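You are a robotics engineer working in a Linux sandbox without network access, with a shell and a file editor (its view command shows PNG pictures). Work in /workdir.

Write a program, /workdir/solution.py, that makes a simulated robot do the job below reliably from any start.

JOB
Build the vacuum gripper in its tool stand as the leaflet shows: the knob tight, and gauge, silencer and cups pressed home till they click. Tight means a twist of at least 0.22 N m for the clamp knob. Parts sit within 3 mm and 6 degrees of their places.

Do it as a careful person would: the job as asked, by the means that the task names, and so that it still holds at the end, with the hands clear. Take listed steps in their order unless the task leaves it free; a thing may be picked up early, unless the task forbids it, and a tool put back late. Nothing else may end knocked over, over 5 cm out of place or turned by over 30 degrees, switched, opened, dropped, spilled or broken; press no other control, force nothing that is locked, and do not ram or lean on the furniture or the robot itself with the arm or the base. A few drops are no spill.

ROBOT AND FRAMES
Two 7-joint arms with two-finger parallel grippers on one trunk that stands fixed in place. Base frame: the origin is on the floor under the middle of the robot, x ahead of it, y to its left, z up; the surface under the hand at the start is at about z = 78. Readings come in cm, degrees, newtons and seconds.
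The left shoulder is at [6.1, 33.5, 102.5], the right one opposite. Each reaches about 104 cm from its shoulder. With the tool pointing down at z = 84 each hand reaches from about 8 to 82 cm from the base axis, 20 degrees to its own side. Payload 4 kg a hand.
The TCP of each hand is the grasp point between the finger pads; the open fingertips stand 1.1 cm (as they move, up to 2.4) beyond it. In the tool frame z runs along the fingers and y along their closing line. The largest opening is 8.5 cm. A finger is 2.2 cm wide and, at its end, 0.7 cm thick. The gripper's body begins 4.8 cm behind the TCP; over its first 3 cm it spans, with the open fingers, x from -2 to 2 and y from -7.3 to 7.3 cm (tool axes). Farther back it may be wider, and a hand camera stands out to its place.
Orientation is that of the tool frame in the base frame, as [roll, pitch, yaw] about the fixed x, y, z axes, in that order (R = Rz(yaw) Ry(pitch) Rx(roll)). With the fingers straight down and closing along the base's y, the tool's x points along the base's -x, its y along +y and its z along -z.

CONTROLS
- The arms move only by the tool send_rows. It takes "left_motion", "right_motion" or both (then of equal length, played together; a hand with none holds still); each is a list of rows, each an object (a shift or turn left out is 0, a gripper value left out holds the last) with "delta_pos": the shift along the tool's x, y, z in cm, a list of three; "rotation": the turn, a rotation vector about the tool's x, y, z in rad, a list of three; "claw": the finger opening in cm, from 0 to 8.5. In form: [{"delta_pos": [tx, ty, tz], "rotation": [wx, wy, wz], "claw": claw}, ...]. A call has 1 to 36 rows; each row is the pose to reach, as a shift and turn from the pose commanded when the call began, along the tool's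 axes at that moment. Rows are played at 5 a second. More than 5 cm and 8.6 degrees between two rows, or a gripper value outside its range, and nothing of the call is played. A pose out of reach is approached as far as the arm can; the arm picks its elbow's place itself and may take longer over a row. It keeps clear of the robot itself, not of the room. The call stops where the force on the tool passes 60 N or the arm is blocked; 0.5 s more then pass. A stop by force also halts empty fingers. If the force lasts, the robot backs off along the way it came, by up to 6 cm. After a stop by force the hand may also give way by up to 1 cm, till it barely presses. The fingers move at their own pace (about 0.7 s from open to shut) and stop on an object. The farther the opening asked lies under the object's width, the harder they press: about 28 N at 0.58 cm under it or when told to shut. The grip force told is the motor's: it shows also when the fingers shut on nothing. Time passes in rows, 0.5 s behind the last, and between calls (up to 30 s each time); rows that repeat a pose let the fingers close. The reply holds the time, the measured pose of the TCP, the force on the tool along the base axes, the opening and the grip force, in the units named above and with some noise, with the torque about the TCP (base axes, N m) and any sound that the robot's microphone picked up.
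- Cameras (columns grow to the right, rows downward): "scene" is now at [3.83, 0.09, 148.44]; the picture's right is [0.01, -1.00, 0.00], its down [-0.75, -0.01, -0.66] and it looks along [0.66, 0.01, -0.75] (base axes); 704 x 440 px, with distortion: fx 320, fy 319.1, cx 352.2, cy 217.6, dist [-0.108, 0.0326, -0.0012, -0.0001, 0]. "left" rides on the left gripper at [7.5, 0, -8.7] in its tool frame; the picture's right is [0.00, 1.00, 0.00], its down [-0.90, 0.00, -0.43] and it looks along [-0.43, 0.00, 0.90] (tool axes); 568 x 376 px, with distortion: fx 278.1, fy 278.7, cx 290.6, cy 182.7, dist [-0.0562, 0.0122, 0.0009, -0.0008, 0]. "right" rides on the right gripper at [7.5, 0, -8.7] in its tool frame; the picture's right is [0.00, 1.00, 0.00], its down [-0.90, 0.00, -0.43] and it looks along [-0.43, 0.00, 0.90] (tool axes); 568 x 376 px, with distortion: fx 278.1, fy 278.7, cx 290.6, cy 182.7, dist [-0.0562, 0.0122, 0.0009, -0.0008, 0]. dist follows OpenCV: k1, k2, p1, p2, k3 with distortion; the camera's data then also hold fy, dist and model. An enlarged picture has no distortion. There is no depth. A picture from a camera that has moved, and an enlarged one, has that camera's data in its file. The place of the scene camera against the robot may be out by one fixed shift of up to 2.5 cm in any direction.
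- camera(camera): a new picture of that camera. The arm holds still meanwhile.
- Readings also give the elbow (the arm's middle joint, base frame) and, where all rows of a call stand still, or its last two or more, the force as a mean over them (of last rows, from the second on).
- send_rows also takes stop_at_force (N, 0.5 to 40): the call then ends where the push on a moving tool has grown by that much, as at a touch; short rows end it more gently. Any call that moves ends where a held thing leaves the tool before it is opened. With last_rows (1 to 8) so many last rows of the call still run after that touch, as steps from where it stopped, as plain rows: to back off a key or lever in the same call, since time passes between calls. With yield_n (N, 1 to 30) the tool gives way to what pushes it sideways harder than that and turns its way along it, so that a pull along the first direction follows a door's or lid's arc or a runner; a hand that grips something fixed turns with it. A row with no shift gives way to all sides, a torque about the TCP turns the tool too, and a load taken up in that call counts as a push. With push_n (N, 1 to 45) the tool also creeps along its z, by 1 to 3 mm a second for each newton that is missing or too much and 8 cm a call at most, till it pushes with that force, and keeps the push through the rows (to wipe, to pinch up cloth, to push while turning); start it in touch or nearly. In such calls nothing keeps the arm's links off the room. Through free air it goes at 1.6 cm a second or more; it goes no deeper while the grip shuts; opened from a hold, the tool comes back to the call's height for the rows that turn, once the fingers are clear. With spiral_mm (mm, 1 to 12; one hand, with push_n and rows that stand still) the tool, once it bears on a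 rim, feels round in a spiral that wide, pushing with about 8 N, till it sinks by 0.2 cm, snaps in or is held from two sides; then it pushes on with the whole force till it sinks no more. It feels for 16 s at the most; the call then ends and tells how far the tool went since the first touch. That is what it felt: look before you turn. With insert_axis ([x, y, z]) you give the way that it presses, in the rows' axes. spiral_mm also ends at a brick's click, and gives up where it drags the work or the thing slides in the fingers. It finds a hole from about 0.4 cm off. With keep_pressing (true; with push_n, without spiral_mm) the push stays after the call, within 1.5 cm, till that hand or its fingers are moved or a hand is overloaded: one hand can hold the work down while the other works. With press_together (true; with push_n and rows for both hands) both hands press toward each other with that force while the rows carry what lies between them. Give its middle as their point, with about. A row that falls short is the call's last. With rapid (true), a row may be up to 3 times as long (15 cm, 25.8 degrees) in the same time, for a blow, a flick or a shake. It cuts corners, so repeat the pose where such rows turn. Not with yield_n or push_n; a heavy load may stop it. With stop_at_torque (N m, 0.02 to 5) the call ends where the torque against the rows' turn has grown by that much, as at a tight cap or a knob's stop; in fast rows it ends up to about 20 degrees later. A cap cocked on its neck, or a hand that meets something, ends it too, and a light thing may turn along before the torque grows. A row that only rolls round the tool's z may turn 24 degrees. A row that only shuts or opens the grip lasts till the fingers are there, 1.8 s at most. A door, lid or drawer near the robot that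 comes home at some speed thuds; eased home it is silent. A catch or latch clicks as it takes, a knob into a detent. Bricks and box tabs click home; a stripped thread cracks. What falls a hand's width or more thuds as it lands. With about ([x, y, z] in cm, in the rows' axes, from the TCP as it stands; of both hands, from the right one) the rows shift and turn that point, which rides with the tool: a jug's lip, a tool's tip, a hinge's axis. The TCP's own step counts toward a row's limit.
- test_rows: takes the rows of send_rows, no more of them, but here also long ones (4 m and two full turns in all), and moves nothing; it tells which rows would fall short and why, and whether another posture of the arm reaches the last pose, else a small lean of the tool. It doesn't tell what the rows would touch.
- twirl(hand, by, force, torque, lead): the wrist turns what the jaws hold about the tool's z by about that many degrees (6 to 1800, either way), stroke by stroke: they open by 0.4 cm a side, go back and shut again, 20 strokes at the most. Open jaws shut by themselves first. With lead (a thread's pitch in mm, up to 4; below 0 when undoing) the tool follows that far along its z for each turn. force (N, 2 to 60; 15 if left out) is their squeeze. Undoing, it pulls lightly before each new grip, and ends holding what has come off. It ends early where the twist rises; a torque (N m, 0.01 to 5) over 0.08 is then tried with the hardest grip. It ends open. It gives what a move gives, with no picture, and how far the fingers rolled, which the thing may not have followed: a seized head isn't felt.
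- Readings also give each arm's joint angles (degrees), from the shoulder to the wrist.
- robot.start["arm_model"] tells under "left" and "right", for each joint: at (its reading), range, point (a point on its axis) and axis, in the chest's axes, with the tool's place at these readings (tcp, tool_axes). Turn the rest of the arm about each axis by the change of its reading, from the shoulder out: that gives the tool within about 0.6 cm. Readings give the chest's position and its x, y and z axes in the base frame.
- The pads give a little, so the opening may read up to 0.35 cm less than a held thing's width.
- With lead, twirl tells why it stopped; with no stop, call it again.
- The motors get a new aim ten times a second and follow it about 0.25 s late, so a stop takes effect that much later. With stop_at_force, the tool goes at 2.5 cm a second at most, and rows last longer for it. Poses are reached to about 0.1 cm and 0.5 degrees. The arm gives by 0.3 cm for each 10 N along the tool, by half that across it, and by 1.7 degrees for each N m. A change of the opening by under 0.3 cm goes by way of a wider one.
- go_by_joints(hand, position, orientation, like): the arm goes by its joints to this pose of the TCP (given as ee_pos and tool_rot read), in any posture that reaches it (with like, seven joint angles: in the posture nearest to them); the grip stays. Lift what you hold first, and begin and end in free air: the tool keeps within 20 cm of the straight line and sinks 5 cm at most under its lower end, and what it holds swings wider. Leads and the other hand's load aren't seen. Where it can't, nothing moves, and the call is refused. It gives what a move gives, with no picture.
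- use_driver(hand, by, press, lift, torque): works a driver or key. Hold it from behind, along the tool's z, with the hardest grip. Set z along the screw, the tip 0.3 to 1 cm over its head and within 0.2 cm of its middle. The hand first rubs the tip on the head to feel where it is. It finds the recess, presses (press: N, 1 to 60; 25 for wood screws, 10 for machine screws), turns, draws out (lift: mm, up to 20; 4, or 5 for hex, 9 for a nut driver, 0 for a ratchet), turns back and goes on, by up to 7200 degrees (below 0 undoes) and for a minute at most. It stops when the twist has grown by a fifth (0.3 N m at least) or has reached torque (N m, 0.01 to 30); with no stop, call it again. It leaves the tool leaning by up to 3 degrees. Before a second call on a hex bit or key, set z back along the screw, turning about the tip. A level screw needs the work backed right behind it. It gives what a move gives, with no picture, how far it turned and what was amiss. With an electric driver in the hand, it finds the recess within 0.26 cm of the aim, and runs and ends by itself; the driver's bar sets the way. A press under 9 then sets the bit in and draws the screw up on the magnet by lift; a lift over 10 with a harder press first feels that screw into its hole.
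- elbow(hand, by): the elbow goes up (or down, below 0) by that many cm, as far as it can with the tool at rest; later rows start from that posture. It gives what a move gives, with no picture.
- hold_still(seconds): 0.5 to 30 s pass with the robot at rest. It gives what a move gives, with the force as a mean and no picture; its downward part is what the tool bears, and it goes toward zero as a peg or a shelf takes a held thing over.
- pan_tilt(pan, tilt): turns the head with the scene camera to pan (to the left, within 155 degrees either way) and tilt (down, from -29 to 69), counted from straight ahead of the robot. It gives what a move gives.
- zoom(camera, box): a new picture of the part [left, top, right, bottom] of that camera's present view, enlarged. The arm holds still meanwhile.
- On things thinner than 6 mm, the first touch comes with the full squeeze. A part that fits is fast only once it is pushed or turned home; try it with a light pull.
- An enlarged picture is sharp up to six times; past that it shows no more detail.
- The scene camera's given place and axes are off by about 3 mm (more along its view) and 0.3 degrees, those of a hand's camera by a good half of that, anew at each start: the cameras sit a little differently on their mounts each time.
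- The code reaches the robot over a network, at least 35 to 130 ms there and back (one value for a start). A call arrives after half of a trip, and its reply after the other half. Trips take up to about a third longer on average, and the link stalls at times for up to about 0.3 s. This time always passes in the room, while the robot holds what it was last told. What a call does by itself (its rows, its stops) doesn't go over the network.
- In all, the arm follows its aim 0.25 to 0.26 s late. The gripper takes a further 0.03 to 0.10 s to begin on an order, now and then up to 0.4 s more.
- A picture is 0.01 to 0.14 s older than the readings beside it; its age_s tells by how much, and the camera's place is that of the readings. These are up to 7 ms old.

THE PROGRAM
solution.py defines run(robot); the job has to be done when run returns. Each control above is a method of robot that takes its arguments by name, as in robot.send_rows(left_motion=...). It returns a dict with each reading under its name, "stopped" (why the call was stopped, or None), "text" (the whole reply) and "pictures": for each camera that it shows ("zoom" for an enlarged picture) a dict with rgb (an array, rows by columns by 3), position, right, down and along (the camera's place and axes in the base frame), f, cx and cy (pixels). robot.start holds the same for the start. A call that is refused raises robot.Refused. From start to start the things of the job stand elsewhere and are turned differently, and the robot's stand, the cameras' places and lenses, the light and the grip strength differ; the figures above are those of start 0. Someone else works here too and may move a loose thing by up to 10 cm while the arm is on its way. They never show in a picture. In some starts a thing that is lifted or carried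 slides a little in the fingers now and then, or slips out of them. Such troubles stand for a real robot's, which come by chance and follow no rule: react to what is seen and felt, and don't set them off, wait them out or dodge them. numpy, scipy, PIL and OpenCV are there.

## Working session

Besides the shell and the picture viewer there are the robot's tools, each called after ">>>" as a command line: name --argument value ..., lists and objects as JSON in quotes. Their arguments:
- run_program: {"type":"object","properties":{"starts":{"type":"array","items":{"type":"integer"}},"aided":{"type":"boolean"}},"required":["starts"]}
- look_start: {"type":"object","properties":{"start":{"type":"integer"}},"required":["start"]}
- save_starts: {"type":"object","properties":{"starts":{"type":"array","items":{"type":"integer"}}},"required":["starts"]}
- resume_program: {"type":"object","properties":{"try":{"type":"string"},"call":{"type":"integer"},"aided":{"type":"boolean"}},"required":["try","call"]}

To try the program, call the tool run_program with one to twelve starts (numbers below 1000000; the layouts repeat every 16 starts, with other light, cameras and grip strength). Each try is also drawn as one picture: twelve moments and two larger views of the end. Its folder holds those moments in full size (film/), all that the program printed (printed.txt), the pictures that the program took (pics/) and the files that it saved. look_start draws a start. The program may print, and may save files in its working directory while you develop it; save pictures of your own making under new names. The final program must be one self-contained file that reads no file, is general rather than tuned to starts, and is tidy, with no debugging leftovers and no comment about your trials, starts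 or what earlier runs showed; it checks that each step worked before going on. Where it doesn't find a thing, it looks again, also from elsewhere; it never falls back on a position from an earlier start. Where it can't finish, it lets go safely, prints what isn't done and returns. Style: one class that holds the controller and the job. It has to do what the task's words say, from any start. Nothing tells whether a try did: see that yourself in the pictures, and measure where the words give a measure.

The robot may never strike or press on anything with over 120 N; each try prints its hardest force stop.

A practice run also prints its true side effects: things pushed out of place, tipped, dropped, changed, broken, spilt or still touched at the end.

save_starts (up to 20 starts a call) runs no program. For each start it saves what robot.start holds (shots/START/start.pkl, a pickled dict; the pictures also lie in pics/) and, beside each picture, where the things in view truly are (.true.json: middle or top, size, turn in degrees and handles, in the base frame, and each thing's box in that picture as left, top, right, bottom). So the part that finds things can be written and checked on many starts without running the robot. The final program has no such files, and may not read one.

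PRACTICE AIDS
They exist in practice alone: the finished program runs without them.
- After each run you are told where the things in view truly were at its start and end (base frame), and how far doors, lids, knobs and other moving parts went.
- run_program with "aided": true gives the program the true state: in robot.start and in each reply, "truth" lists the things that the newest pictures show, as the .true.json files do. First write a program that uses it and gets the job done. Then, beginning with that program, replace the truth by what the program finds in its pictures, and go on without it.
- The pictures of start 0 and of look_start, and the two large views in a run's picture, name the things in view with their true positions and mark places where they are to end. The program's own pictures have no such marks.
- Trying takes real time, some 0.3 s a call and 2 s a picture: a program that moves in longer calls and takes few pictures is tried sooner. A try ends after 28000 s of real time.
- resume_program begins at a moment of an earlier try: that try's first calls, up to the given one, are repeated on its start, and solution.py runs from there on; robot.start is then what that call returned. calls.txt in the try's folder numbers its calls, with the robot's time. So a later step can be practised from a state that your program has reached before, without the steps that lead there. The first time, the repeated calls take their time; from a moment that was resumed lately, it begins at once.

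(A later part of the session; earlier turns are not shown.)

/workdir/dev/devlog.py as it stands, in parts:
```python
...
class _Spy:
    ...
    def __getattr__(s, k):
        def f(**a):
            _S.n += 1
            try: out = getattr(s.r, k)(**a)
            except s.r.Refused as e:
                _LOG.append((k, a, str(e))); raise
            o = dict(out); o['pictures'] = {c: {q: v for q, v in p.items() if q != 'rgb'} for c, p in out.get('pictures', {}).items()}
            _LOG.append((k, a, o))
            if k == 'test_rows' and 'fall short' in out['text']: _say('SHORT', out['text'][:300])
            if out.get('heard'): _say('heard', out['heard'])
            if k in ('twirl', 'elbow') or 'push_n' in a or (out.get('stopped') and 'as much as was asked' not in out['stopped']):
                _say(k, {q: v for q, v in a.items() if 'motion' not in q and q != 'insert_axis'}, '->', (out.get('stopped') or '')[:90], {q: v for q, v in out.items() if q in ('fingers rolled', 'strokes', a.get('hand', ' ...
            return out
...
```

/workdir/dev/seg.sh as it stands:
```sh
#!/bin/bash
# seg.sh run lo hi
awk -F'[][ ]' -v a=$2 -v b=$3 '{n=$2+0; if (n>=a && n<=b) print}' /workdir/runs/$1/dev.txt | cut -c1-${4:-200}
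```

>>> run_program --starts '[208,213,216,233]'

```text
start 208: the program ran to its end; ended at 626 s after 235 calls; force stops 0; side effects: none; picture: runs/033_start208/film.png
truly, at the start (base frame, cm): tool stand middle [67.0, -2.2, 78.8], turned -86.0 degrees; tool flange middle [77.9, 8.4, 81.4], turned -88.0 degrees; ejector block middle [58.8, 31.1, 79.9], turned -90.0 degrees; black cross arm middle [55.5, 10.1, 80.1], turned -4.0 degrees; orange cross arm middle [66.6, 26.5, 80.5], turned -90.0 degrees; spacer sleeve middle [73.5, -15.1, 78.9], turned 43.0 degrees; spacer sleeve middle [64.6, -23.1, 79.3], turned -20.0 degrees; spacer sleeve middle [56.3, -33.6, 79.3], turned -44.0 degrees; spacer sleeve middle [60.3, -39.1, 79.3], turned -24.0 degrees; clamp knob middle [79.0, -9.3, 78.9], turned 74.0 degrees; vacuum gauge middle [67.9, -41.8, 80.4], turned -14.0 degrees; bronze silencer middle [52.9, -27.4, 80.1], turned -94.0 degrees; suction cup middle [51.3, -10.6, 79.3], turned 97.0 degrees; suction cup middle [64.3, -17.9, 79.7], turned -109.0 degrees; suction cup middle [70.1, -33.1, 79.7], turned 115.0 degrees; suction cup middle [52.9, -40.9, 79.5], turned -136.0 degrees
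truly, at the end (base frame, cm): tool stand middle [67.0, -2.2, 78.8], turned -86.0 degrees; tool flange middle [67.0, -2.2, 82.2], turned -86.0 degrees; ejector block middle [67.0, -2.3, 81.7], turned -86.0 degrees; black cross arm middle [67.0, -2.2, 84.7], turned -40.0 degrees; orange cross arm middle [67.0, -2.2, 84.7], turned -128.0 degrees; spacer sleeve middle [73.5, -15.1, 78.9], turned 43.0 degrees; spacer sleeve middle [64.6, -23.1, 79.3], turned -20.0 degrees; spacer sleeve middle [56.3, -33.6, 79.3], turned -44.0 degrees; spacer sleeve middle [60.3, -39.1, 79.3], turned -24.0 degrees; clamp knob middle [67.0, -2.2, 84.9], turned -65.0 degrees; vacuum gauge middle [67.9, -41.8, 80.4], turned -14.0 degrees; bronze silencer middle [52.9, -27.4, 80.1], turned -94.0 degrees; suction cup middle [51.3, -10.6, 79.3], turned 97.0 degrees; suction cup middle [64.3, -17.9, 79.7], turned -109.0 degrees; suction cup middle [70.1, -33.1, 79.7], turned 115.0 degrees; suction cup middle [52.9, -40.9, 79.5], turned -136.0 degrees
lean wanted 8 got [11.0, 8.0]
stopped after the knob
real 561 cpu 99 MB 268

start 213: the program ran to its end; ended at 606 s after 228 calls; force stops 0; side effects: none; picture: runs/033_start213/film.png
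truly, at the start (base frame, cm): tool stand middle [61.3, -2.5, 78.8], turned -91.0 degrees; tool flange middle [48.6, -4.6, 81.4], turned 82.0 degrees; ejector block middle [57.1, 29.4, 79.9], turned 92.0 degrees; black cross arm middle [75.2, 8.7, 80.1], turned -124.0 degrees; orange cross arm middle [66.6, 25.4, 80.5], turned 64.0 degrees; spacer sleeve middle [46.5, 4.7, 78.9], turned -173.0 degrees; spacer sleeve middle [49.9, -11.4, 78.9], turned 33.0 degrees; spacer sleeve middle [68.8, -32.1, 79.3], turned -105.0 degrees; spacer sleeve middle [56.3, -37.7, 79.3], turned -8.0 degrees; clamp knob middle [76.7, -22.5, 78.9], turned 15.0 degrees; vacuum gauge middle [51.8, -29.2, 80.4], turned -155.0 degrees; bronze silencer middle [46.0, -25.0, 80.1], turned 65.0 degrees; suction cup middle [71.2, -3.1, 79.3], turned 131.0 degrees; suction cup middle [69.7, -15.4, 79.5], turned 28.0 degrees; suction cup middle [67.5, -37.0, 79.7], turned -155.0 degrees; suction cup middle [59.4, -27.0, 79.7], turned -42.0 degrees
truly, at the end (base frame, cm): tool stand middle [61.3, -2.5, 78.8], turned -91.0 degrees; tool flange middle [61.3, -2.5, 82.2], turned -89.0 degrees; ejector block middle [61.4, -2.5, 81.7], turned -89.0 degrees; black cross arm middle [61.3, -2.5, 84.7], turned 136.0 degrees; orange cross arm middle [61.4, -2.5, 84.7], turned -133.0 degrees; spacer sleeve middle [46.5, 4.7, 78.9], turned -173.0 degrees; spacer sleeve middle [49.9, -11.4, 78.9], turned 33.0 degrees; spacer sleeve middle [68.8, -32.1, 79.3], turned -105.0 degrees; spacer sleeve middle [56.3, -37.7, 79.3], turned -8.0 degrees; clamp knob middle [61.3, -2.5, 84.9], turned -49.0 degrees; vacuum gauge middle [51.8, -29.2, 80.4], turned -155.0 degrees; bronze silencer middle [46.0, -25.0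, 80.1], turned 65.0 degrees; suction cup middle [71.2, -3.1, 79.3], turned 131.0 degrees; suction cup middle [69.7, -15.4, 79.5], turned 28.0 degrees; suction cup middle [67.5, -37.0, 79.7], turned -155.0 degrees; suction cup middle [59.4, -27.0, 79.7], turned -42.0 degrees
lean wanted 4 got [8.0, 4.0]
stopped after the knob
real 535 cpu 92 MB 252

start 216: the program ran to its end; ended at 643 s after 243 calls; force stops 0; side effects: none; picture: runs/033_start216/film.png
truly, at the start (base frame, cm): tool stand middle [58.9, 1.6, 78.8], turned 25.0 degrees; tool flange middle [54.8, 17.3, 81.8], turned -90.0 degrees; ejector block middle [55.1, 29.8, 79.9], turned -110.0 degrees; black cross arm middle [68.3, 26.5, 80.5], turned -90.0 degrees; orange cross arm middle [61.6, 26.5, 80.5], turned -90.0 degrees; spacer sleeve middle [62.2, -29.3, 79.3], turned -149.0 degrees; spacer sleeve middle [48.2, -10.0, 78.9], turned -51.0 degrees; spacer sleeve middle [50.6, -42.1, 79.3], turned 91.0 degrees; spacer sleeve middle [60.9, -34.3, 79.3], turned 98.0 degrees; clamp knob middle [74.5, 3.7, 79.0], turned 176.0 degrees; vacuum gauge middle [67.0, -22.4, 80.4], turned 103.0 degrees; bronze silencer middle [57.1, -29.2, 80.5], turned 103.0 degrees; suction cup middle [64.3, -12.4, 79.3], turned 128.0 degrees; suction cup middle [78.5, -20.0, 79.3], turned -42.0 degrees; suction cup middle [66.1, -34.8, 79.7], turned -127.0 degrees; suction cup middle [71.2, -29.2, 79.7], turned 101.0 degrees
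truly, at the end (base frame, cm): tool stand middle [58.9, 1.6, 78.8], turned 25.0 degrees; tool flange middle [58.9, 1.7, 82.2], turned 26.0 degrees; ejector block middle [59.0, 1.6, 81.7], turned 26.0 degrees; black cross arm middle [59.0, 1.7, 84.7], turned -108.0 degrees; orange cross arm middle [59.0, 1.7, 84.7], turned -16.0 degrees; spacer sleeve middle [62.2, -29.3, 79.3], turned -149.0 degrees; spacer sleeve middle [48.2, -10.0, 78.9], turned -51.0 degrees; spacer sleeve middle [50.6, -42.1, 79.3], turned 91.0 degrees; spacer sleeve middle [60.9, -34.3, 79.3], turned 98.0 degrees; clamp knob middle [58.9, 1.7, 84.9], turned 94.0 degrees; vacuum gauge middle [67.0, -22.4, 80.4], turned 103.0 degrees; bronze silencer middle [57.1, -29.2, 80.5], turned 103.0 degrees; suction cup middle [64.3, -12.4, 79.3], turned 128.0 degrees; suction cup middle [78.5, -20.0, 79.3], turned -42.0 degrees; suction cup middle [66.1, -34.8, 79.7], turned -127.0 degrees; suction cup middle [71.2, -29.2, 79.7], turned 101.0 degrees
lean wanted 2 got [2.0, 5.5]
stopped after the knob
real 575 cpu 108 MB 251

start 233: the program ran to its end; ended at 684 s after 256 calls; force stops 0; side effects: none; picture: runs/033_start233/film.png
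truly, at the start (base frame, cm): tool stand middle [69.7, 9.8, 78.8], turned 88.0 degrees; tool flange middle [80.1, 31.1, 81.7], turned 21.0 degrees; ejector block middle [58.1, 44.7, 79.9], turned 104.0 degrees; black cross arm middle [73.3, 40.1, 80.5], turned -92.0 degrees; orange cross arm middle [66.6, 40.3, 80.5], turned -92.0 degrees; spacer sleeve middle [79.8, 6.1, 78.9], turned -121.0 degrees; spacer sleeve middle [55.5, 22.3, 78.9], turned -96.0 degrees; spacer sleeve middle [70.5, -21.5, 79.3], turned 20.0 degrees; spacer sleeve middle [61.0, -7.6, 79.3], turned 78.0 degrees; clamp knob middle [81.7, -4.7, 78.9], turned -9.0 degrees; vacuum gauge middle [75.7, -24.7, 80.4], turned -94.0 degrees; bronze silencer middle [68.7, -5.3, 79.3], turned -180.0 degrees; suction cup middle [53.0, 13.7, 79.3], turned 24.0 degrees; suction cup middle [59.8, 7.2, 79.3], turned 80.0 degrees; suction cup middle [65.5, -22.5, 79.7], turned 41.0 degrees; suction cup middle [72.6, -17.2, 79.7], turned -173.0 degrees
truly, at the end (base frame, cm): tool stand middle [69.7, 9.8, 78.8], turned 88.0 degrees; tool flange middle [69.7, 9.8, 82.2], turned -91.0 degrees; ejector block middle [69.7, 9.8, 81.7], turned 89.0 degrees; black cross arm middle [69.8, 9.8, 84.7], turned -45.0 degrees; orange cross arm middle [69.8, 9.8, 84.7], turned 44.0 degrees; spacer sleeve middle [55.5, 22.3, 78.9], turned -96.0 degrees; spacer sleeve middle [70.5, -21.5, 79.3], turned 20.0 degrees; spacer sleeve middle [61.0, -7.6, 79.3], turned 78.0 degrees; clamp knob middle [69.7, 9.8, 84.9], turned 9.0 degrees; vacuum gauge middle [75.7, -24.7, 80.4], turned -94.0 degrees; bronze silencer middle [68.7, -5.3, 79.3], turned -180.0 degrees; suction cup middle [53.0, 13.7, 79.3], turned 24.0 degrees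; suction cup middle [59.8, 7.2, 79.3], turned 80.0 degrees; suction cup middle [65.5, -22.5, 79.7], turned 41.0 degrees; suction cup middle [72.6, -17.2, 79.7], turned -173.0 degrees; target sheet middle [87.4, 16.6, 78.0]
[153] Trouble: the black cross arm slipped out of the fingers.
[214] Trouble: the clamp knob was not gripped.
lean wanted 0 got [0.0, 10.5]
stopped after the knob
real 585 cpu 122 MB 267
```

```bash
cd /workdir/dev; for s in 208 213 216 233; do echo == $s; grep -E "twirl|knob|seat error|insert" ../runs/033_start$s/dev.txt | sed -n '/plan knob/,$p' | sed -e "s/{'hand': //; s/'force': 15, 'torque': 0.34, 'lead': 1.25}//; s/_ee_pos//; s/fingers rolled/r/" | grep -v "plan knob.*XX" | cut -c1-150; done; ./seg.sh 033_start233 140 175 170
```

```text
== 208
[182 330s] plan knob right c20.7 hold(0, 0, 1.2) take [78.8 -9.9 80.9] y-105 lean[19. -6.] -> seat [66.5 -2.3 86.8] y-176 lean[  1. -20.] (4.4s)
[189 347s]   locate knob [79.   -9.28 78.02] y0.0 t0.0 moved [ 0.05  0.08 -0.03] m0.93 c0.93
[189 347s] plan knob right c14.5 hold(0, 0, 1.2) take [78.8 -9.8 80.8] y-105 lean[19. -5.] -> seat [66.5 -2.  86.8] y154 lean[ -9. -18.] (3.6s)
[199 369s]   insert True err [ 0.05 -0.02  0.79] F [-0.8 -0.4  0.7] calls 2
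[203 376s] twirl 'right', 'by': 235,  ->  {'right': [66.39, -3.02, 87.16], 'r': 235.0, 'strokes': 3}
[206 398s] twirl 'right', 'by': 235,  ->  {'right': [65.9, -2.99, 87.16], 'r': 235.0, 'strokes': 2}
[209 421s] twirl 'right', 'by': 235,  ->  {'right': [66.13, -2.6, 87.38], 'r': 235.0, 'strokes': 3}
[212 453s] twirl 'right', 'by': 235,  ->  {'right': [66.25, -2.88, 87.36], 'r': 235.0, 'strokes': 3}
[215 475s] twirl 'right', 'by': 235,  ->  {'right': [66.07, -3.09, 87.1], 'r': 235.0, 'strokes': 3}
[218 498s] twirl 'right', 'by': 235,  ->  {'right': [66.34, -2.56, 87.38], 'r': 235.0, 'strokes': 3}
[221 530s] twirl 'right', 'by': 235,  ->  {'right': [66.46, -2.84, 87.34], 'r': 235.0, 'strokes': 3}
[224 552s] twirl 'right', 'by': 235,  ->  {'right': [66.21, -3.04, 87.11], 'r': 235.0, 'strokes': 3}
[227 575s] twirl 'right', 'by': 235,  ->  {'right': [66.32, -2.57, 87.42], 'r': 235.0, 'strokes': 3}
[230 607s] twirl 'right', 'by': 235,  -> the twist at the wrist rose to the torque asked for {'right': [66.6, -2.43, 87.33], 'r': 71.0, 'strokes': 3}
[235 626s]   locate knob [66.96 -2.3  84.04] y-101.2 t0.0 moved [-0.04 -0.03  0.06] m0.91 c0.90
[235 626s]   seat error [-0.02 -0.02  0.06] y-15.0 t0.0
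[235 626s] The clamp knob is in its place.
== 213
[187 350s] plan knob right c4.7 hold(0, 0, 1.2) take [ 76.5 -22.6  80.8] y-180 lean[-0. -5.] -> seat [61.2 -2.5 86.9] y-135 lean[ 4. -4.] (0.5s)
[194 362s]   locate knob [ 76.68 -22.49  78.05] y-0.0 t0.0 moved [-0.03  0.07  0.14] m0.94 c0.96
[194 362s] plan knob right c1.7 hold(0, 0, 1.2) take [ 76.5 -22.5  81. ] y180 lean[-0. -5.] -> seat [61.2 -2.4 86.9] y150 lean[-3. -4.] (0.5s)
[204 380s]   insert True err [ 0.05 -0.03  0.86] F [-1.5 -0.5  0.2] calls 2
[208 387s] twirl 'right', 'by': 364,  ->  {'right': [60.89, -2.71, 86.91], 'r': 364.0, 'strokes': 4}
[211 421s] twirl 'right', 'by': 364,  ->  {'right': [60.81, -2.6, 87.11], 'r': 364.0, 'strokes': 4}
[214 456s] twirl 'right', 'by': 364,  ->  {'right': [60.86, -2.7, 87.05], 'r': 364.0, 'strokes': 4}
[217 491s] twirl 'right', 'by': 364,  ->  {'right': [60.85, -2.75, 87.15], 'r': 364.0, 'strokes': 4}
[220 526s] twirl 'right', 'by': 364,  ->  {'right': [60.79, -2.77, 87.29], 'r': 364.0, 'strokes': 4}
[223 561s] twirl 'right', 'by': 364,  -> the twist at the wrist rose to the torque asked for {'right': [60.78, -2.66, 87.42], 'r': 330.0, 'strokes': 5
[228 606s]   locate knob [61.32 -2.5  84.07] y-30.3 t0.0 moved [-0.01 -0.03  0.1 ] m0.85 c0.89
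[228 606s]   seat error [0.02 0.02 0.1 ] y60.0 t0.0
[228 606s] The clamp knob is in its place.
== 216
[207 398s] plan knob left c4.4 hold(0, 0, 1.2) take [74.3  4.  80.9] y120 lean[-9. -5.] -> seat [59.1  1.9 86.9] y70 lean[-9.  3.] (0.5s)
[212 404s]   locate knob [74.52  3.61 78.16] y0.0 t0.0 moved [ 0.01 -0.08  0.14] m0.90 c0.90
[212 404s] plan knob left c4.3 hold(0, 0, 1.2) take [74.4  3.9 81.1] y120 lean[-9. -5.] -> seat [59.1  1.9 86.9] y70 lean[-9.  3.] (0.5s)
[222 421s]   insert True err [-0.03 -0.05  0.91] F [ 0.3 -0.3 -0.1] calls 2
[226 429s] twirl 'left', 'by': 500,  ->  {'left': [58.88, 1.75, 86.92], 'r': 500.0, 'strokes': 5}
[229 477s] twirl 'left', 'by': 500,  ->  {'left': [58.83, 1.74, 86.85], 'r': 500.0, 'strokes': 4}
[232 515s] twirl 'left', 'by': 500,  ->  {'left': [58.79, 1.89, 86.97], 'r': 500.0, 'strokes': 4}
[235 562s] twirl 'left', 'by': 500,  ->  {'left': [58.75, 1.66, 86.94], 'r': 500.0, 'strokes': 4}
[238 610s] twirl 'left', 'by': 500,  -> the twist at the wrist rose to the torque asked for {'left': [58.88, 1.76, 86.91], 'r': 197.0, 'strokes': 3}
[243 642s]   locate knob [58.93  1.6  84.12] y-49.8 t0.0 moved [-0.08 -0.03  0.15] m0.91 c0.94
[243 642s]   seat error [-0.03 -0.04  0.15] y-75.0 t0.0
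[243 642s] The clamp knob is in its place.
== 233
[200 390s] plan knob right c11.9 hold(0, 0, 1.2) take [81.2 -5.  80.8] y-150 lean[ 10. -18.] -> seat [69.2  9.7 86.8] y-167 lean[  5. -19.] (0.4s)
[207 404s]   locate knob [81.68 -4.72 78.01] y-0.0 t0.1 moved [-0.04 -0.03  0.03] m0.94 c0.93
[207 404s] plan knob right c8.5 hold(0, 0, 1.2) take [81.2 -5.  80.8] y-150 lean[ 10. -17.] -> seat [69.4  9.4 86.8] y-137 lean[ 14. -15.] (0.4s)
[214 417s] Trouble: the clamp knob was not gripped.
[221 427s] recovered sleeve [61. -8.] t0 1.76; sleeve [ 70. -22.] t0 1.72; knob [ 85. -11.] t1 1.71; cup [60.  7.] t0 1.70; sleeve [56. 22.] t0 1.69; 
[221 427s] plan knob right c10.3 hold(0, 0, 1.2) take [ 84.7 -10.9  80.8] y-180 lean[ -0. -21.] -> seat [69.4  9.4 86.8] y-137 lean[ 14. -15.] (0.5s)
[227 450s]   locate knob [ 85.33 -10.92  77.99] y0.0 t0.0 moved [-0.01  0.01  0.04] m0.92 c0.88
[227 450s] plan knob right c9.4 hold(0, 0, 1.2) take [ 84.7 -10.9  80.8] y-180 lean[  0. -20.] -> seat [69.4  9.4 86.8] y-137 lean[ 14. -15.] (0.5s)
[237 468s]   insert True err [-0.05  0.01  0.87] F [0.  0.3 0.5] calls 2
[245 486s] twirl 'left', 'by': 800,  ->  {'left': [69.65, 9.77, 86.47], 'r': 800.0, 'strokes': 6}
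[248 550s] twirl 'left', 'by': 800,  ->  {'left': [69.7, 9.8, 86.76], 'r': 800.0, 'strokes': 5}
[251 613s] twirl 'left', 'by': 800,  -> the twist at the wrist rose to the torque asked for {'left': [69.7, 9.78, 86.72], 'r': 589.0, 'strokes': 6}
[256 684s]   locate knob [69.78  9.8  84.04] y43.2 t0.0 moved [ 0.03 -0.03  0.09] m0.83 c0.92
[256 684s]   seat error [-0.   -0.05  0.09] y-45.0 t0.0
[256 684s] The clamp knob is in its place.
[143 289s]   locate block [69.83  9.74 80.27] y88.4 t0.2 moved [ 0.09 -0.05  0.12] m0.92 c0.72
[143 289s]   host flange [ 0.01 -0.05  0.  ] [ 0.  0. -0.] 0.85
[143 289s]   seat error [-0.06 -0.05  0.12] y0.2 t0.2
[143 289s] The ejector block is in its place.
[143 289s] plan black left c5.6 hold(1.3, 0, 0.9) take [73.4 41.5 80.8] y88 lean[-0. -0.] -> seat [68.9 10.7 85.2] y133 lean[0. 0.] (0.6s)
[148 296s]   locate black [73.21 39.99 78.32] y88.0 t0.0 moved [-0.2  -0.18  0.09] m0.86 c0.93
[148 296s] plan black left c2.6 hold(1.3, 0, 0.9) take [73.3 41.3 80.9] y88 lean[0. 0.] -> seat [68.9 10.7 85.2] y133 lean[0. 0.] (0.5s)
[153 306s] Trouble: the black cross arm slipped out of the fingers.
[160 314s] recovered sleeve [61. -8.] t0 1.76; sleeve [56. 22.] t0 1.69; cup [ 65. -22.] t0 1.67; cup [60.  7.] t0 1.67; sleeve [ 71. -22.] t0 1.66; cup [53. 14.] t0 1.66
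[160 314s] plan black left c3.3 hold(1.3, 0, 0.9) take [73.4 41.4 80.9] y88 lean[-0. -1.] -> seat [68.9 10.7 85.2] y133 lean[0. 0.] (0.5s)
[165 330s]   locate black [73.3  40.   78.35] y87.9 t0.0 moved [-0.08 -0.08  0.07] m0.85 c0.92
[165 330s] plan black left c2.8 hold(1.3, 0, 0.9) take [73.3 41.3 81. ] y88 lean[0. 0.] -> seat [68.9 10.7 85.2] y133 lean[0. 0.] (0.5s)
[173 344s]   grip [ 0.01 -0.03 -0.  ] [ 0.  -0.4 -0.2] [0.76 0.76 0.76] w 2.21 22.3
[173 344s]   host block [ 0.06 -0.04  0.  ] [ 0.   0.  -0.1] 0.87
[175 350s]   insert True err [ 0.04  0.02 -0.01] F [-0.1  0.   0.5] calls 2
```

```bash
cd /workdir/dev; cat mk.sh; ./mk.sh; wc -l /workdir/solution.py; cat rep.sh
```

```text
#!/bin/bash
# mk.sh [final] : build solution.py
cd /workdir/dev
cat p0_head.py p1_shapes.py p2_parts.py p2b_table.py p3_fit.py p4_stereo.py p4b_find.py p5_arm.py p6_class.py > /tmp/final.py
if [ "$1" = final ]; then cp /tmp/final.py ../solution.py; else cat /tmp/final.py devlog.py $1 > ../solution.py; fi
python3 -c "exec(open('/workdir/solution.py').read())" && wc -l ../solution.py
1941 ../solution.py
1941 /workdir/solution.py
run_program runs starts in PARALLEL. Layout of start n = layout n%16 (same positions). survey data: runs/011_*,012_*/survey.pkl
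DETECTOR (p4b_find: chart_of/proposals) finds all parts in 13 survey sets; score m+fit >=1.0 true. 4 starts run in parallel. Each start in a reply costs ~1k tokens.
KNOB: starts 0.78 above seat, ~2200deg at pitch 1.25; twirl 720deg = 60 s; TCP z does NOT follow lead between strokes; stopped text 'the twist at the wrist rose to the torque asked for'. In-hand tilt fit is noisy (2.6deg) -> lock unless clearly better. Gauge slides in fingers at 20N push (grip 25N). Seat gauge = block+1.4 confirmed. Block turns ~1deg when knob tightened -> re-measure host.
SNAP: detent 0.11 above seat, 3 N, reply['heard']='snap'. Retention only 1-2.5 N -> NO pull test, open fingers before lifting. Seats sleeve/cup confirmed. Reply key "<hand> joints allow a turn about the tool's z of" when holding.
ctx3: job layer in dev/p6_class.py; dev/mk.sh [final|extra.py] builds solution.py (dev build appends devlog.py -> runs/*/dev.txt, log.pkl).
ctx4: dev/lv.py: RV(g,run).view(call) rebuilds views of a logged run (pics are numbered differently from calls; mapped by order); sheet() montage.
BATCH of 12 FAILED (10x 'simulator could not run', 1 oom): all run at once in this sandbox -> use <=4-5 starts per call; keep compute gaps short. starts used: 112,114-116,118-120,122-125,127 (124 built)
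#!/bin/bash
# rep.sh NNN : digest of a batch
for d in /workdir/runs/$1_*; do echo "== $d"; python3 - $d <<'P'
import sys,re
L=open(sys.argv[1]+'/dev.txt').read().splitlines()
for i,l in enumerate(L):
    m=re.search(r' m(\d\.\d\d) c(\d\.\d\d)',l)
    odd=('Trouble' in l or 'RUMMAGE' in l or 'UNWIND' in l or 'STRAIGHTEN' in l or 'EXC' in l or 'SHORT' in l or 'TABLE' in l or 'insert False' in l or 'spiral' in l or 'moved.' in l or 'calib False' in l or ('heard' in l and 'snap' not in l) or (m and float(m[1])<0.65))
    g=re.search(r'grip \[([^\]]*)\] \[([^\]]*)\] \[([^\]]*)\]',l)
    if g and (max(abs(float(x)) for x in g[1].split())>0.3 or max(abs(float(x)) for x in g[2].split())>3 or max(float(x) for x in g[3].split())<0.6): odd=True
    e=re.search(r'seat error \[([^\]]*)\]',l)
    if e and max(abs(float(x)) for x in e[1].split())>0.2: odd=True
    p=re.search(r'plan \w+ \w+ c([\d.]+)',l)
    if p and float(p[1])>28: odd=True
    if odd: print(l[:170])
print('snaps',sum('snap' in l for l in L),'twirl',[re.search(r"rolled': ([\d.]+)",l)[1] for l in L if 'twirl' in l and 'rolled' in l],'sleeves',sum('sleeve is in' in l for l in L))
P
done
```

>>> run_program --starts '[240,245,249,251]'

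```text
start 240: the program ran to its end; ended at 1002 s after 424 calls; force stops 0; side effects: none; picture: runs/034_start240/film.png
truly, at the start (base frame, cm): tool stand middle [67.0, -2.2, 78.8], turned -86.0 degrees; tool flange middle [77.9, 8.4, 81.4], turned -88.0 degrees; ejector block middle [58.8, 31.1, 79.9], turned -90.0 degrees; black cross arm middle [55.5, 10.1, 80.1], turned -4.0 degrees; orange cross arm middle [66.6, 26.5, 80.5], turned -90.0 degrees; spacer sleeve middle [73.5, -15.1, 78.9], turned 43.0 degrees; spacer sleeve middle [64.6, -23.1, 79.3], turned -20.0 degrees; spacer sleeve middle [56.3, -33.6, 79.3], turned -44.0 degrees; spacer sleeve middle [60.3, -39.1, 79.3], turned -24.0 degrees; clamp knob middle [79.0, -9.3, 78.9], turned 74.0 degrees; vacuum gauge middle [67.9, -41.8, 80.4], turned -14.0 degrees; bronze silencer middle [52.9, -27.4, 80.1], turned -94.0 degrees; suction cup middle [51.3, -10.6, 79.3], turned 97.0 degrees; suction cup middle [64.3, -17.9, 79.7], turned -109.0 degrees; suction cup middle [70.1, -33.1, 79.7], turned 115.0 degrees; suction cup middle [52.9, -40.9, 79.5], turned -136.0 degrees
truly, at the end (base frame, cm): tool stand middle [67.0, -2.2, 78.8], turned -86.0 degrees; tool flange middle [67.0, -2.2, 82.2], turned -86.0 degrees; ejector block middle [67.0, -2.3, 81.7], turned -85.0 degrees; black cross arm middle [67.1, -2.3, 84.7], turned -41.0 degrees; orange cross arm middle [67.0, -2.3, 84.7], turned -131.0 degrees; spacer sleeve middle [71.8, 3.1, 84.9], turned 2.0 degrees; spacer sleeve middle [62.4, -7.7, 84.9], turned 103.0 degrees; spacer sleeve middle [72.5, -7.0, 84.9], turned -41.0 degrees; spacer sleeve middle [61.6, 2.5, 84.9], turned 26.0 degrees; clamp knob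 middle [67.0, -2.2, 84.9], turned 84.0 degrees; vacuum gauge middle [66.6, 3.3, 83.6], turned -85.0 degrees; bronze silencer middle [67.5, -7.9, 83.7], turned -149.0 degrees; suction cup middle [61.6, 2.5, 87.2], turned -79.0 degrees; suction cup middle [72.5, -7.0, 87.2], turned 164.0 degrees; suction cup middle [62.3, -7.7, 87.2], turned 58.0 degrees; suction cup middle [71.8, 3.1, 87.2], turned 32.0 degrees
[424] The vacuum gripper is built.
real 1048 cpu 237 MB 253

start 245: the program ran to its end; ended at 1026 s after 442 calls; force stops 0; side effects: none; picture: runs/034_start245/film.png
truly, at the start (base frame, cm): tool stand middle [61.3, -2.5, 78.8], turned -91.0 degrees; tool flange middle [48.6, -4.6, 81.4], turned 82.0 degrees; ejector block middle [57.1, 29.4, 79.9], turned 92.0 degrees; black cross arm middle [75.2, 8.7, 80.1], turned -124.0 degrees; orange cross arm middle [66.6, 25.4, 80.5], turned 64.0 degrees; spacer sleeve middle [46.5, 4.7, 78.9], turned -173.0 degrees; spacer sleeve middle [49.9, -11.4, 78.9], turned 33.0 degrees; spacer sleeve middle [68.8, -32.1, 79.3], turned -105.0 degrees; spacer sleeve middle [56.3, -37.7, 79.3], turned -8.0 degrees; clamp knob middle [76.7, -22.5, 78.9], turned 15.0 degrees; vacuum gauge middle [51.8, -29.2, 80.4], turned -155.0 degrees; bronze silencer middle [46.0, -25.0, 80.1], turned 65.0 degrees; suction cup middle [71.2, -3.1, 79.3], turned 131.0 degrees; suction cup middle [69.7, -15.4, 79.5], turned 28.0 degrees; suction cup middle [67.5, -37.0, 79.7], turned -155.0 degrees; suction cup middle [59.4, -27.0, 79.7], turned -42.0 degrees
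truly, at the end (base frame, cm): tool stand middle [61.3, -2.5, 78.8], turned -91.0 degrees; tool flange middle [61.3, -2.5, 82.2], turned -90.0 degrees; ejector block middle [61.3, -2.5, 81.7], turned -90.0 degrees; black cross arm middle [61.3, -2.5, 84.7], turned 136.0 degrees; orange cross arm middle [61.3, -2.5, 84.7], turned -135.0 degrees; spacer sleeve middle [66.4, -7.5, 84.9], turned 128.0 degrees; spacer sleeve middle [56.2, -7.5, 84.9], turned 77.0 degrees; spacer sleeve middle [66.4, 2.6, 84.9], turned -106.0 degrees; spacer sleeve middle [56.2, 2.6, 84.9], turned 68.0 degrees; clamp knob middle [61.3, -2.5, 84.9], turned -49.0 degrees; vacuum gauge middle [61.2, 3.1, 83.6], turned -92.0 degrees; bronze silencer middle [61.3, -8.1, 83.7], turned 45.0 degrees; suction cup middle [66.4, 2.6, 87.2], turned 71.0 degrees; suction cup middle [56.2, -7.6, 87.2], turned 75.0 degrees; suction cup middle [56.1, 2.6, 87.2], turned 86.0 degrees; suction cup middle [66.4, -7.5, 87.2], turned 33.0 degrees
[442] The vacuum gripper is built.
real 1066 cpu 235 MB 258

start 249: the program ran to its end; ended at 1168 s after 537 calls; force stops 0; side effects: none; picture: runs/034_start249/film.png
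truly, at the start (base frame, cm): tool stand middle [69.7, 9.8, 78.8], turned 88.0 degrees; tool flange middle [80.1, 31.1, 81.7], turned 21.0 degrees; ejector block middle [58.1, 44.7, 79.9], turned 104.0 degrees; black cross arm middle [73.3, 40.1, 80.5], turned -92.0 degrees; orange cross arm middle [66.6, 40.3, 80.5], turned -92.0 degrees; spacer sleeve middle [79.8, 6.1, 78.9], turned -121.0 degrees; spacer sleeve middle [55.5, 22.3, 78.9], turned -96.0 degrees; spacer sleeve middle [70.5, -21.5, 79.3], turned 20.0 degrees; spacer sleeve middle [61.0, -7.6, 79.3], turned 78.0 degrees; clamp knob middle [81.7, -4.7, 78.9], turned -9.0 degrees; vacuum gauge middle [75.7, -24.7, 80.4], turned -94.0 degrees; bronze silencer middle [68.7, -5.3, 79.3], turned -180.0 degrees; suction cup middle [53.0, 13.7, 79.3], turned 24.0 degrees; suction cup middle [59.8, 7.2, 79.3], turned 80.0 degrees; suction cup middle [65.5, -22.5, 79.7], turned 41.0 degrees; suction cup middle [72.6, -17.2, 79.7], turned -173.0 degrees
truly, at the end (base frame, cm): tool stand middle [69.7, 9.8, 78.8], turned 88.0 degrees; tool flange middle [69.7, 9.8, 82.2], turned -93.0 degrees; ejector block middle [69.7, 9.8, 81.7], turned 87.0 degrees; black cross arm middle [69.7, 9.8, 84.7], turned 132.0 degrees; orange cross arm middle [69.7, 9.8, 84.7], turned 42.0 degrees; spacer sleeve middle [75.0, 14.6, 84.9], turned -93.0 degrees; spacer sleeve middle [65.0, 15.2, 84.9], turned 3.0 degrees; spacer sleeve middle [74.5, 4.4, 84.9], turned -9.0 degrees; spacer sleeve middle [64.4, 4.9, 84.9], turned -30.0 degrees; clamp knob middle [69.7, 9.8, 84.9], turned -16.0 degrees; vacuum gauge middle [69.4, 4.3, 83.6], turned 85.0 degrees; bronze silencer middle [70.0, 15.4, 83.7], turned -92.0 degrees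; suction cup middle [64.4, 4.9, 87.2], turned 6.0 degrees; suction cup middle [64.9, 15.2, 87.2], turned -177.0 degrees; suction cup middle [74.5, 4.4, 87.2], turned 53.0 degrees; suction cup middle [75.0, 14.6, 87.2], turned -177.0 degrees
[500] Trouble: the suction cup does not go in.
[537] The vacuum gripper is built.
real 1136 cpu 215 MB 265

start 251: the program ran to its end; ended at 1180 s after 495 calls; force stops 0; side effects: none; picture: runs/034_start251/film.png
truly, at the start (base frame, cm): tool stand middle [56.3, 6.8, 78.8], turned 74.0 degrees; tool flange middle [69.8, 14.0, 81.4], turned 177.0 degrees; ejector block middle [49.8, 40.6, 79.9], turned -90.0 degrees; black cross arm middle [74.8, 31.8, 80.1], turned -90.0 degrees; orange cross arm middle [57.6, 36.0, 80.5], turned -90.0 degrees; spacer sleeve middle [46.9, -5.7, 78.9], turned -146.0 degrees; spacer sleeve middle [61.4, -9.4, 79.3], turned -70.0 degrees; spacer sleeve middle [57.7, -5.5, 78.9], turned 145.0 degrees; spacer sleeve middle [56.7, -21.3, 79.3], turned -146.0 degrees; clamp knob middle [76.5, -2.0, 78.9], turned -177.0 degrees; vacuum gauge middle [67.9, -26.4, 80.4], turned -70.0 degrees; bronze silencer middle [61.2, -17.4, 80.5], turned -91.0 degrees; suction cup middle [55.5, -12.2, 79.7], turned -25.0 degrees; suction cup middle [70.8, -8.4, 79.7], turned 13.0 degrees; suction cup middle [52.2, -24.5, 79.7], turned -167.0 degrees; suction cup middle [63.1, -33.1, 79.7], turned 174.0 degrees
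truly, at the end (base frame, cm): tool stand middle [56.3, 6.8, 78.8], turned 74.0 degrees; tool flange middle [56.3, 6.8, 82.2], turned -105.0 degrees; ejector block middle [56.2, 6.8, 81.7], turned 74.0 degrees; black cross arm middle [56.3, 6.8, 84.7], turned 120.0 degrees; orange cross arm middle [56.3, 6.8, 84.7], turned -151.0 degrees; spacer sleeve middle [52.6, 13.0, 84.9], turned -175.0 degrees; spacer sleeve middle [59.9, 0.6, 84.9], turned 20.0 degrees; spacer sleeve middle [62.6, 10.3, 84.9], turned -80.0 degrees; spacer sleeve middle [50.0, 3.3, 84.9], turned -117.0 degrees; clamp knob middle [56.3, 6.8, 84.9], turned 132.0 degrees; vacuum gauge middle [54.7, 1.4, 83.6], turned 71.0 degrees; bronze silencer middle [57.7, 12.2, 83.7], turned 138.0 degrees; suction cup middle [52.6, 13.0, 87.2], turned 6.0 degrees; suction cup middle [62.6, 10.3, 87.2], turned -93.0 degrees; suction cup middle [59.9, 0.6, 87.2], turned -152.0 degrees; suction cup middle [50.0, 3.3, 87.2], turned -81.0 degrees
[107] Trouble: the tool flange is not where it was seen.
[203] Trouble: the orange cross arm slipped out of the fingers.
[222] Trouble: the orange cross arm slipped out of the fingers.
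[495] The vacuum gripper is built.
real 1206 cpu 308 MB 271
```

```bash
cd /workdir/dev; ./rep.sh 034
```

```text
== /workdir/runs/034_start240
[179 341s]   STRAIGHTEN own-orange 1.3 F [ 0.   0.3 -0.5] [0.  1.  0.5] went [-0.06  0.08  0.  ]
[272 691s]   STRAIGHTEN black 1.5 F [-1.9  0.6  7.1] [-0.8 -0.8  5.9] went [0.12 0.06 0.03]
[293 746s]   STRAIGHTEN orange -1.3 F [ 0.  -0.4  0.5] [-2.2  0.4  0.2] went [ 0.12 -0.11  0.01]
[396 957s]   STRAIGHTEN black 1.0 F [-0.1  0.6  1.6] [ 0.1  1.5 -0.3] went [-0.01 -0.05 -0.01]
snaps 6 twirl ['800.0', '800.0', '562.0'] sleeves 4
== /workdir/runs/034_start245
[165 322s] plan orange left c30.6 hold(-7.2, 0, 3.0) take [69.7 31.8 82.8] y154 lean[-0.  0.] -> TABLE [38.5 -4.6 82.4] y50 lean[0. 0.] (10.8s)
[170 339s] plan orange left c30.0 hold(-7.2, 0, 3.0) take [69.8 31.9 82.8] y154 lean[-0.  0.] -> TABLE [27.5  4.6 82.4] y-130 lean[0. 0.] (10.9s)
[256 670s]   seat error [-0.06 -0.02  0.23] y0.1 t0.0
[276 709s]   seat error [-0.02  0.04  0.22] y115.5 t0.0
[292 758s]   STRAIGHTEN black 1.5 F [-0.1 -0.7  1.3] [ 1.1 -0.2  1.6] went [-0.12 -0.13  0.03]
[313 801s]   STRAIGHTEN black 1.3 F [ 0.1 -0.5  2.5] [-0.1 -0.8  2.8] went [0.13 0.16 0.03]
[394 929s]   STRAIGHTEN black -1.0 F [ 1.1 -0.1  1.1] [ 0.9  0.7 -0.3] went [-0.14 -0.1  -0.01]
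[440 1021s]   seat error [ 0.01 -0.09  0.21] y-0.7 t0.0
snaps 6 twirl ['800.0', '760.0', '636.0'] sleeves 4
== /workdir/runs/034_start249
[228 619s] plan gauge right c21.5 hold(0, 0, 3.3) take [ 75.6 -24.6  83.3] y146 lean[-3. -4.] -> TABLE [41.9  0.1 82.9] y120 lean[-4. -2.] (2.0s)
[284 729s] plan silencer right c49.0 hold(0, 0, 2.9) take [68.7 -7.1 81.1] y-91 lean[41. -1.] -> TABLE [34.8 -0.7 81.8] y160 lean[17. 47.] (1.3s)
[291 755s] plan silencer right c38.1 hold(0, 0, 2.9) take [68.8 -7.3 81. ] y-90 lean[52.  0.] -> seat [68.1 15.2 85.5] y10 lean[  7. -39.] (1.3s)
[345 871s]   STRAIGHTEN black 2.2 F [-0.4  0.3  1.1] [-0.8 -0.2  0.8] went [0.18 0.24 0.03]
[471 1065s]   grip [-0.02  0.07  0.13] [-7.4  0.  -0. ] [0.82 0.82 0.94 0.85 0.81 0.92 0.91] w 3.14 42.0
[480 1076s]   insert False err [ 0.34  0.02 -0.25] F [3.  0.6 9.3] calls 6
[490 1089s]   insert False err [ 0.69  0.51 -0.06] F [3.9 1.1 9.9] calls 6
[500 1102s]   insert False err [ 0.24  0.05 -0.4 ] F [2.5 0.3 8.2] calls 6
[500 1102s] Trouble: the suction cup does not go in.
[530 1158s]   STRAIGHTEN orange 1.2 F [-0.3  2.   7.4] [-0.4  2.1  5.5] went [ 0.1  -0.09 -0.01]
snaps 6 twirl ['800.0', '800.0', '589.0'] sleeves 4
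== /workdir/runs/034_start251
[107 224s]   locate flange [69.81 13.95 77.91] y173.5 t0.0 moved [ 0.02  0.1  -0.06] m0.03 c0.00
[107 224s] Trouble: the tool flange is not where it was seen.
[177 367s] plan orange left c32.0 hold(-7.2, 0, 3.0) take [57.5 43.2 82.8] y-180 lean[-0. -1.] -> TABLE [34.3 -7.1 82.4] y10 lean[0. 0.] (10.8s)
[182 385s] plan orange left c28.3 hold(-7.2, 0, 3.0) take [57.7 43.2 82.8] y-180 lean[-0.  0.] -> TABLE [36.6  6.2 82.4] y150 lean[0. 0.] (9.1s)
[203 430s] Trouble: the orange cross arm slipped out of the fingers.
[222 467s] Trouble: the orange cross arm slipped out of the fingers.
[247 512s]   STRAIGHTEN own-orange 1.0 F [-3.9  1.7  7.8] [-0.4 -1.2  4.3] went [0.01 0.07 0.01]
[326 839s]   seat error [ 0.03 -0.04  0.22] y-151.2 t0.0
[362 926s]   STRAIGHTEN black 1.2 F [-1.3  0.1  5.6] [-1.3 -0.6  5.1] went [ 0.13  0.05 -0.02]
[440 1078s]   grip [-0.06 -0.04 -0.03] [6.4 0.  0. ] [0.84 0.84 0.83 0.85 0.84 0.84 0.84] w 3.11 37.0
[483 1150s]   grip [-0.02  0.03 -0.02] [-8.1  0.  -0.2] [0.84 0.85 0.81 0.79 0.71 0.74 0.65] w 3.13 37.0
snaps 6 twirl ['800.0', '770.0', '604.0'] sleeves 4
```

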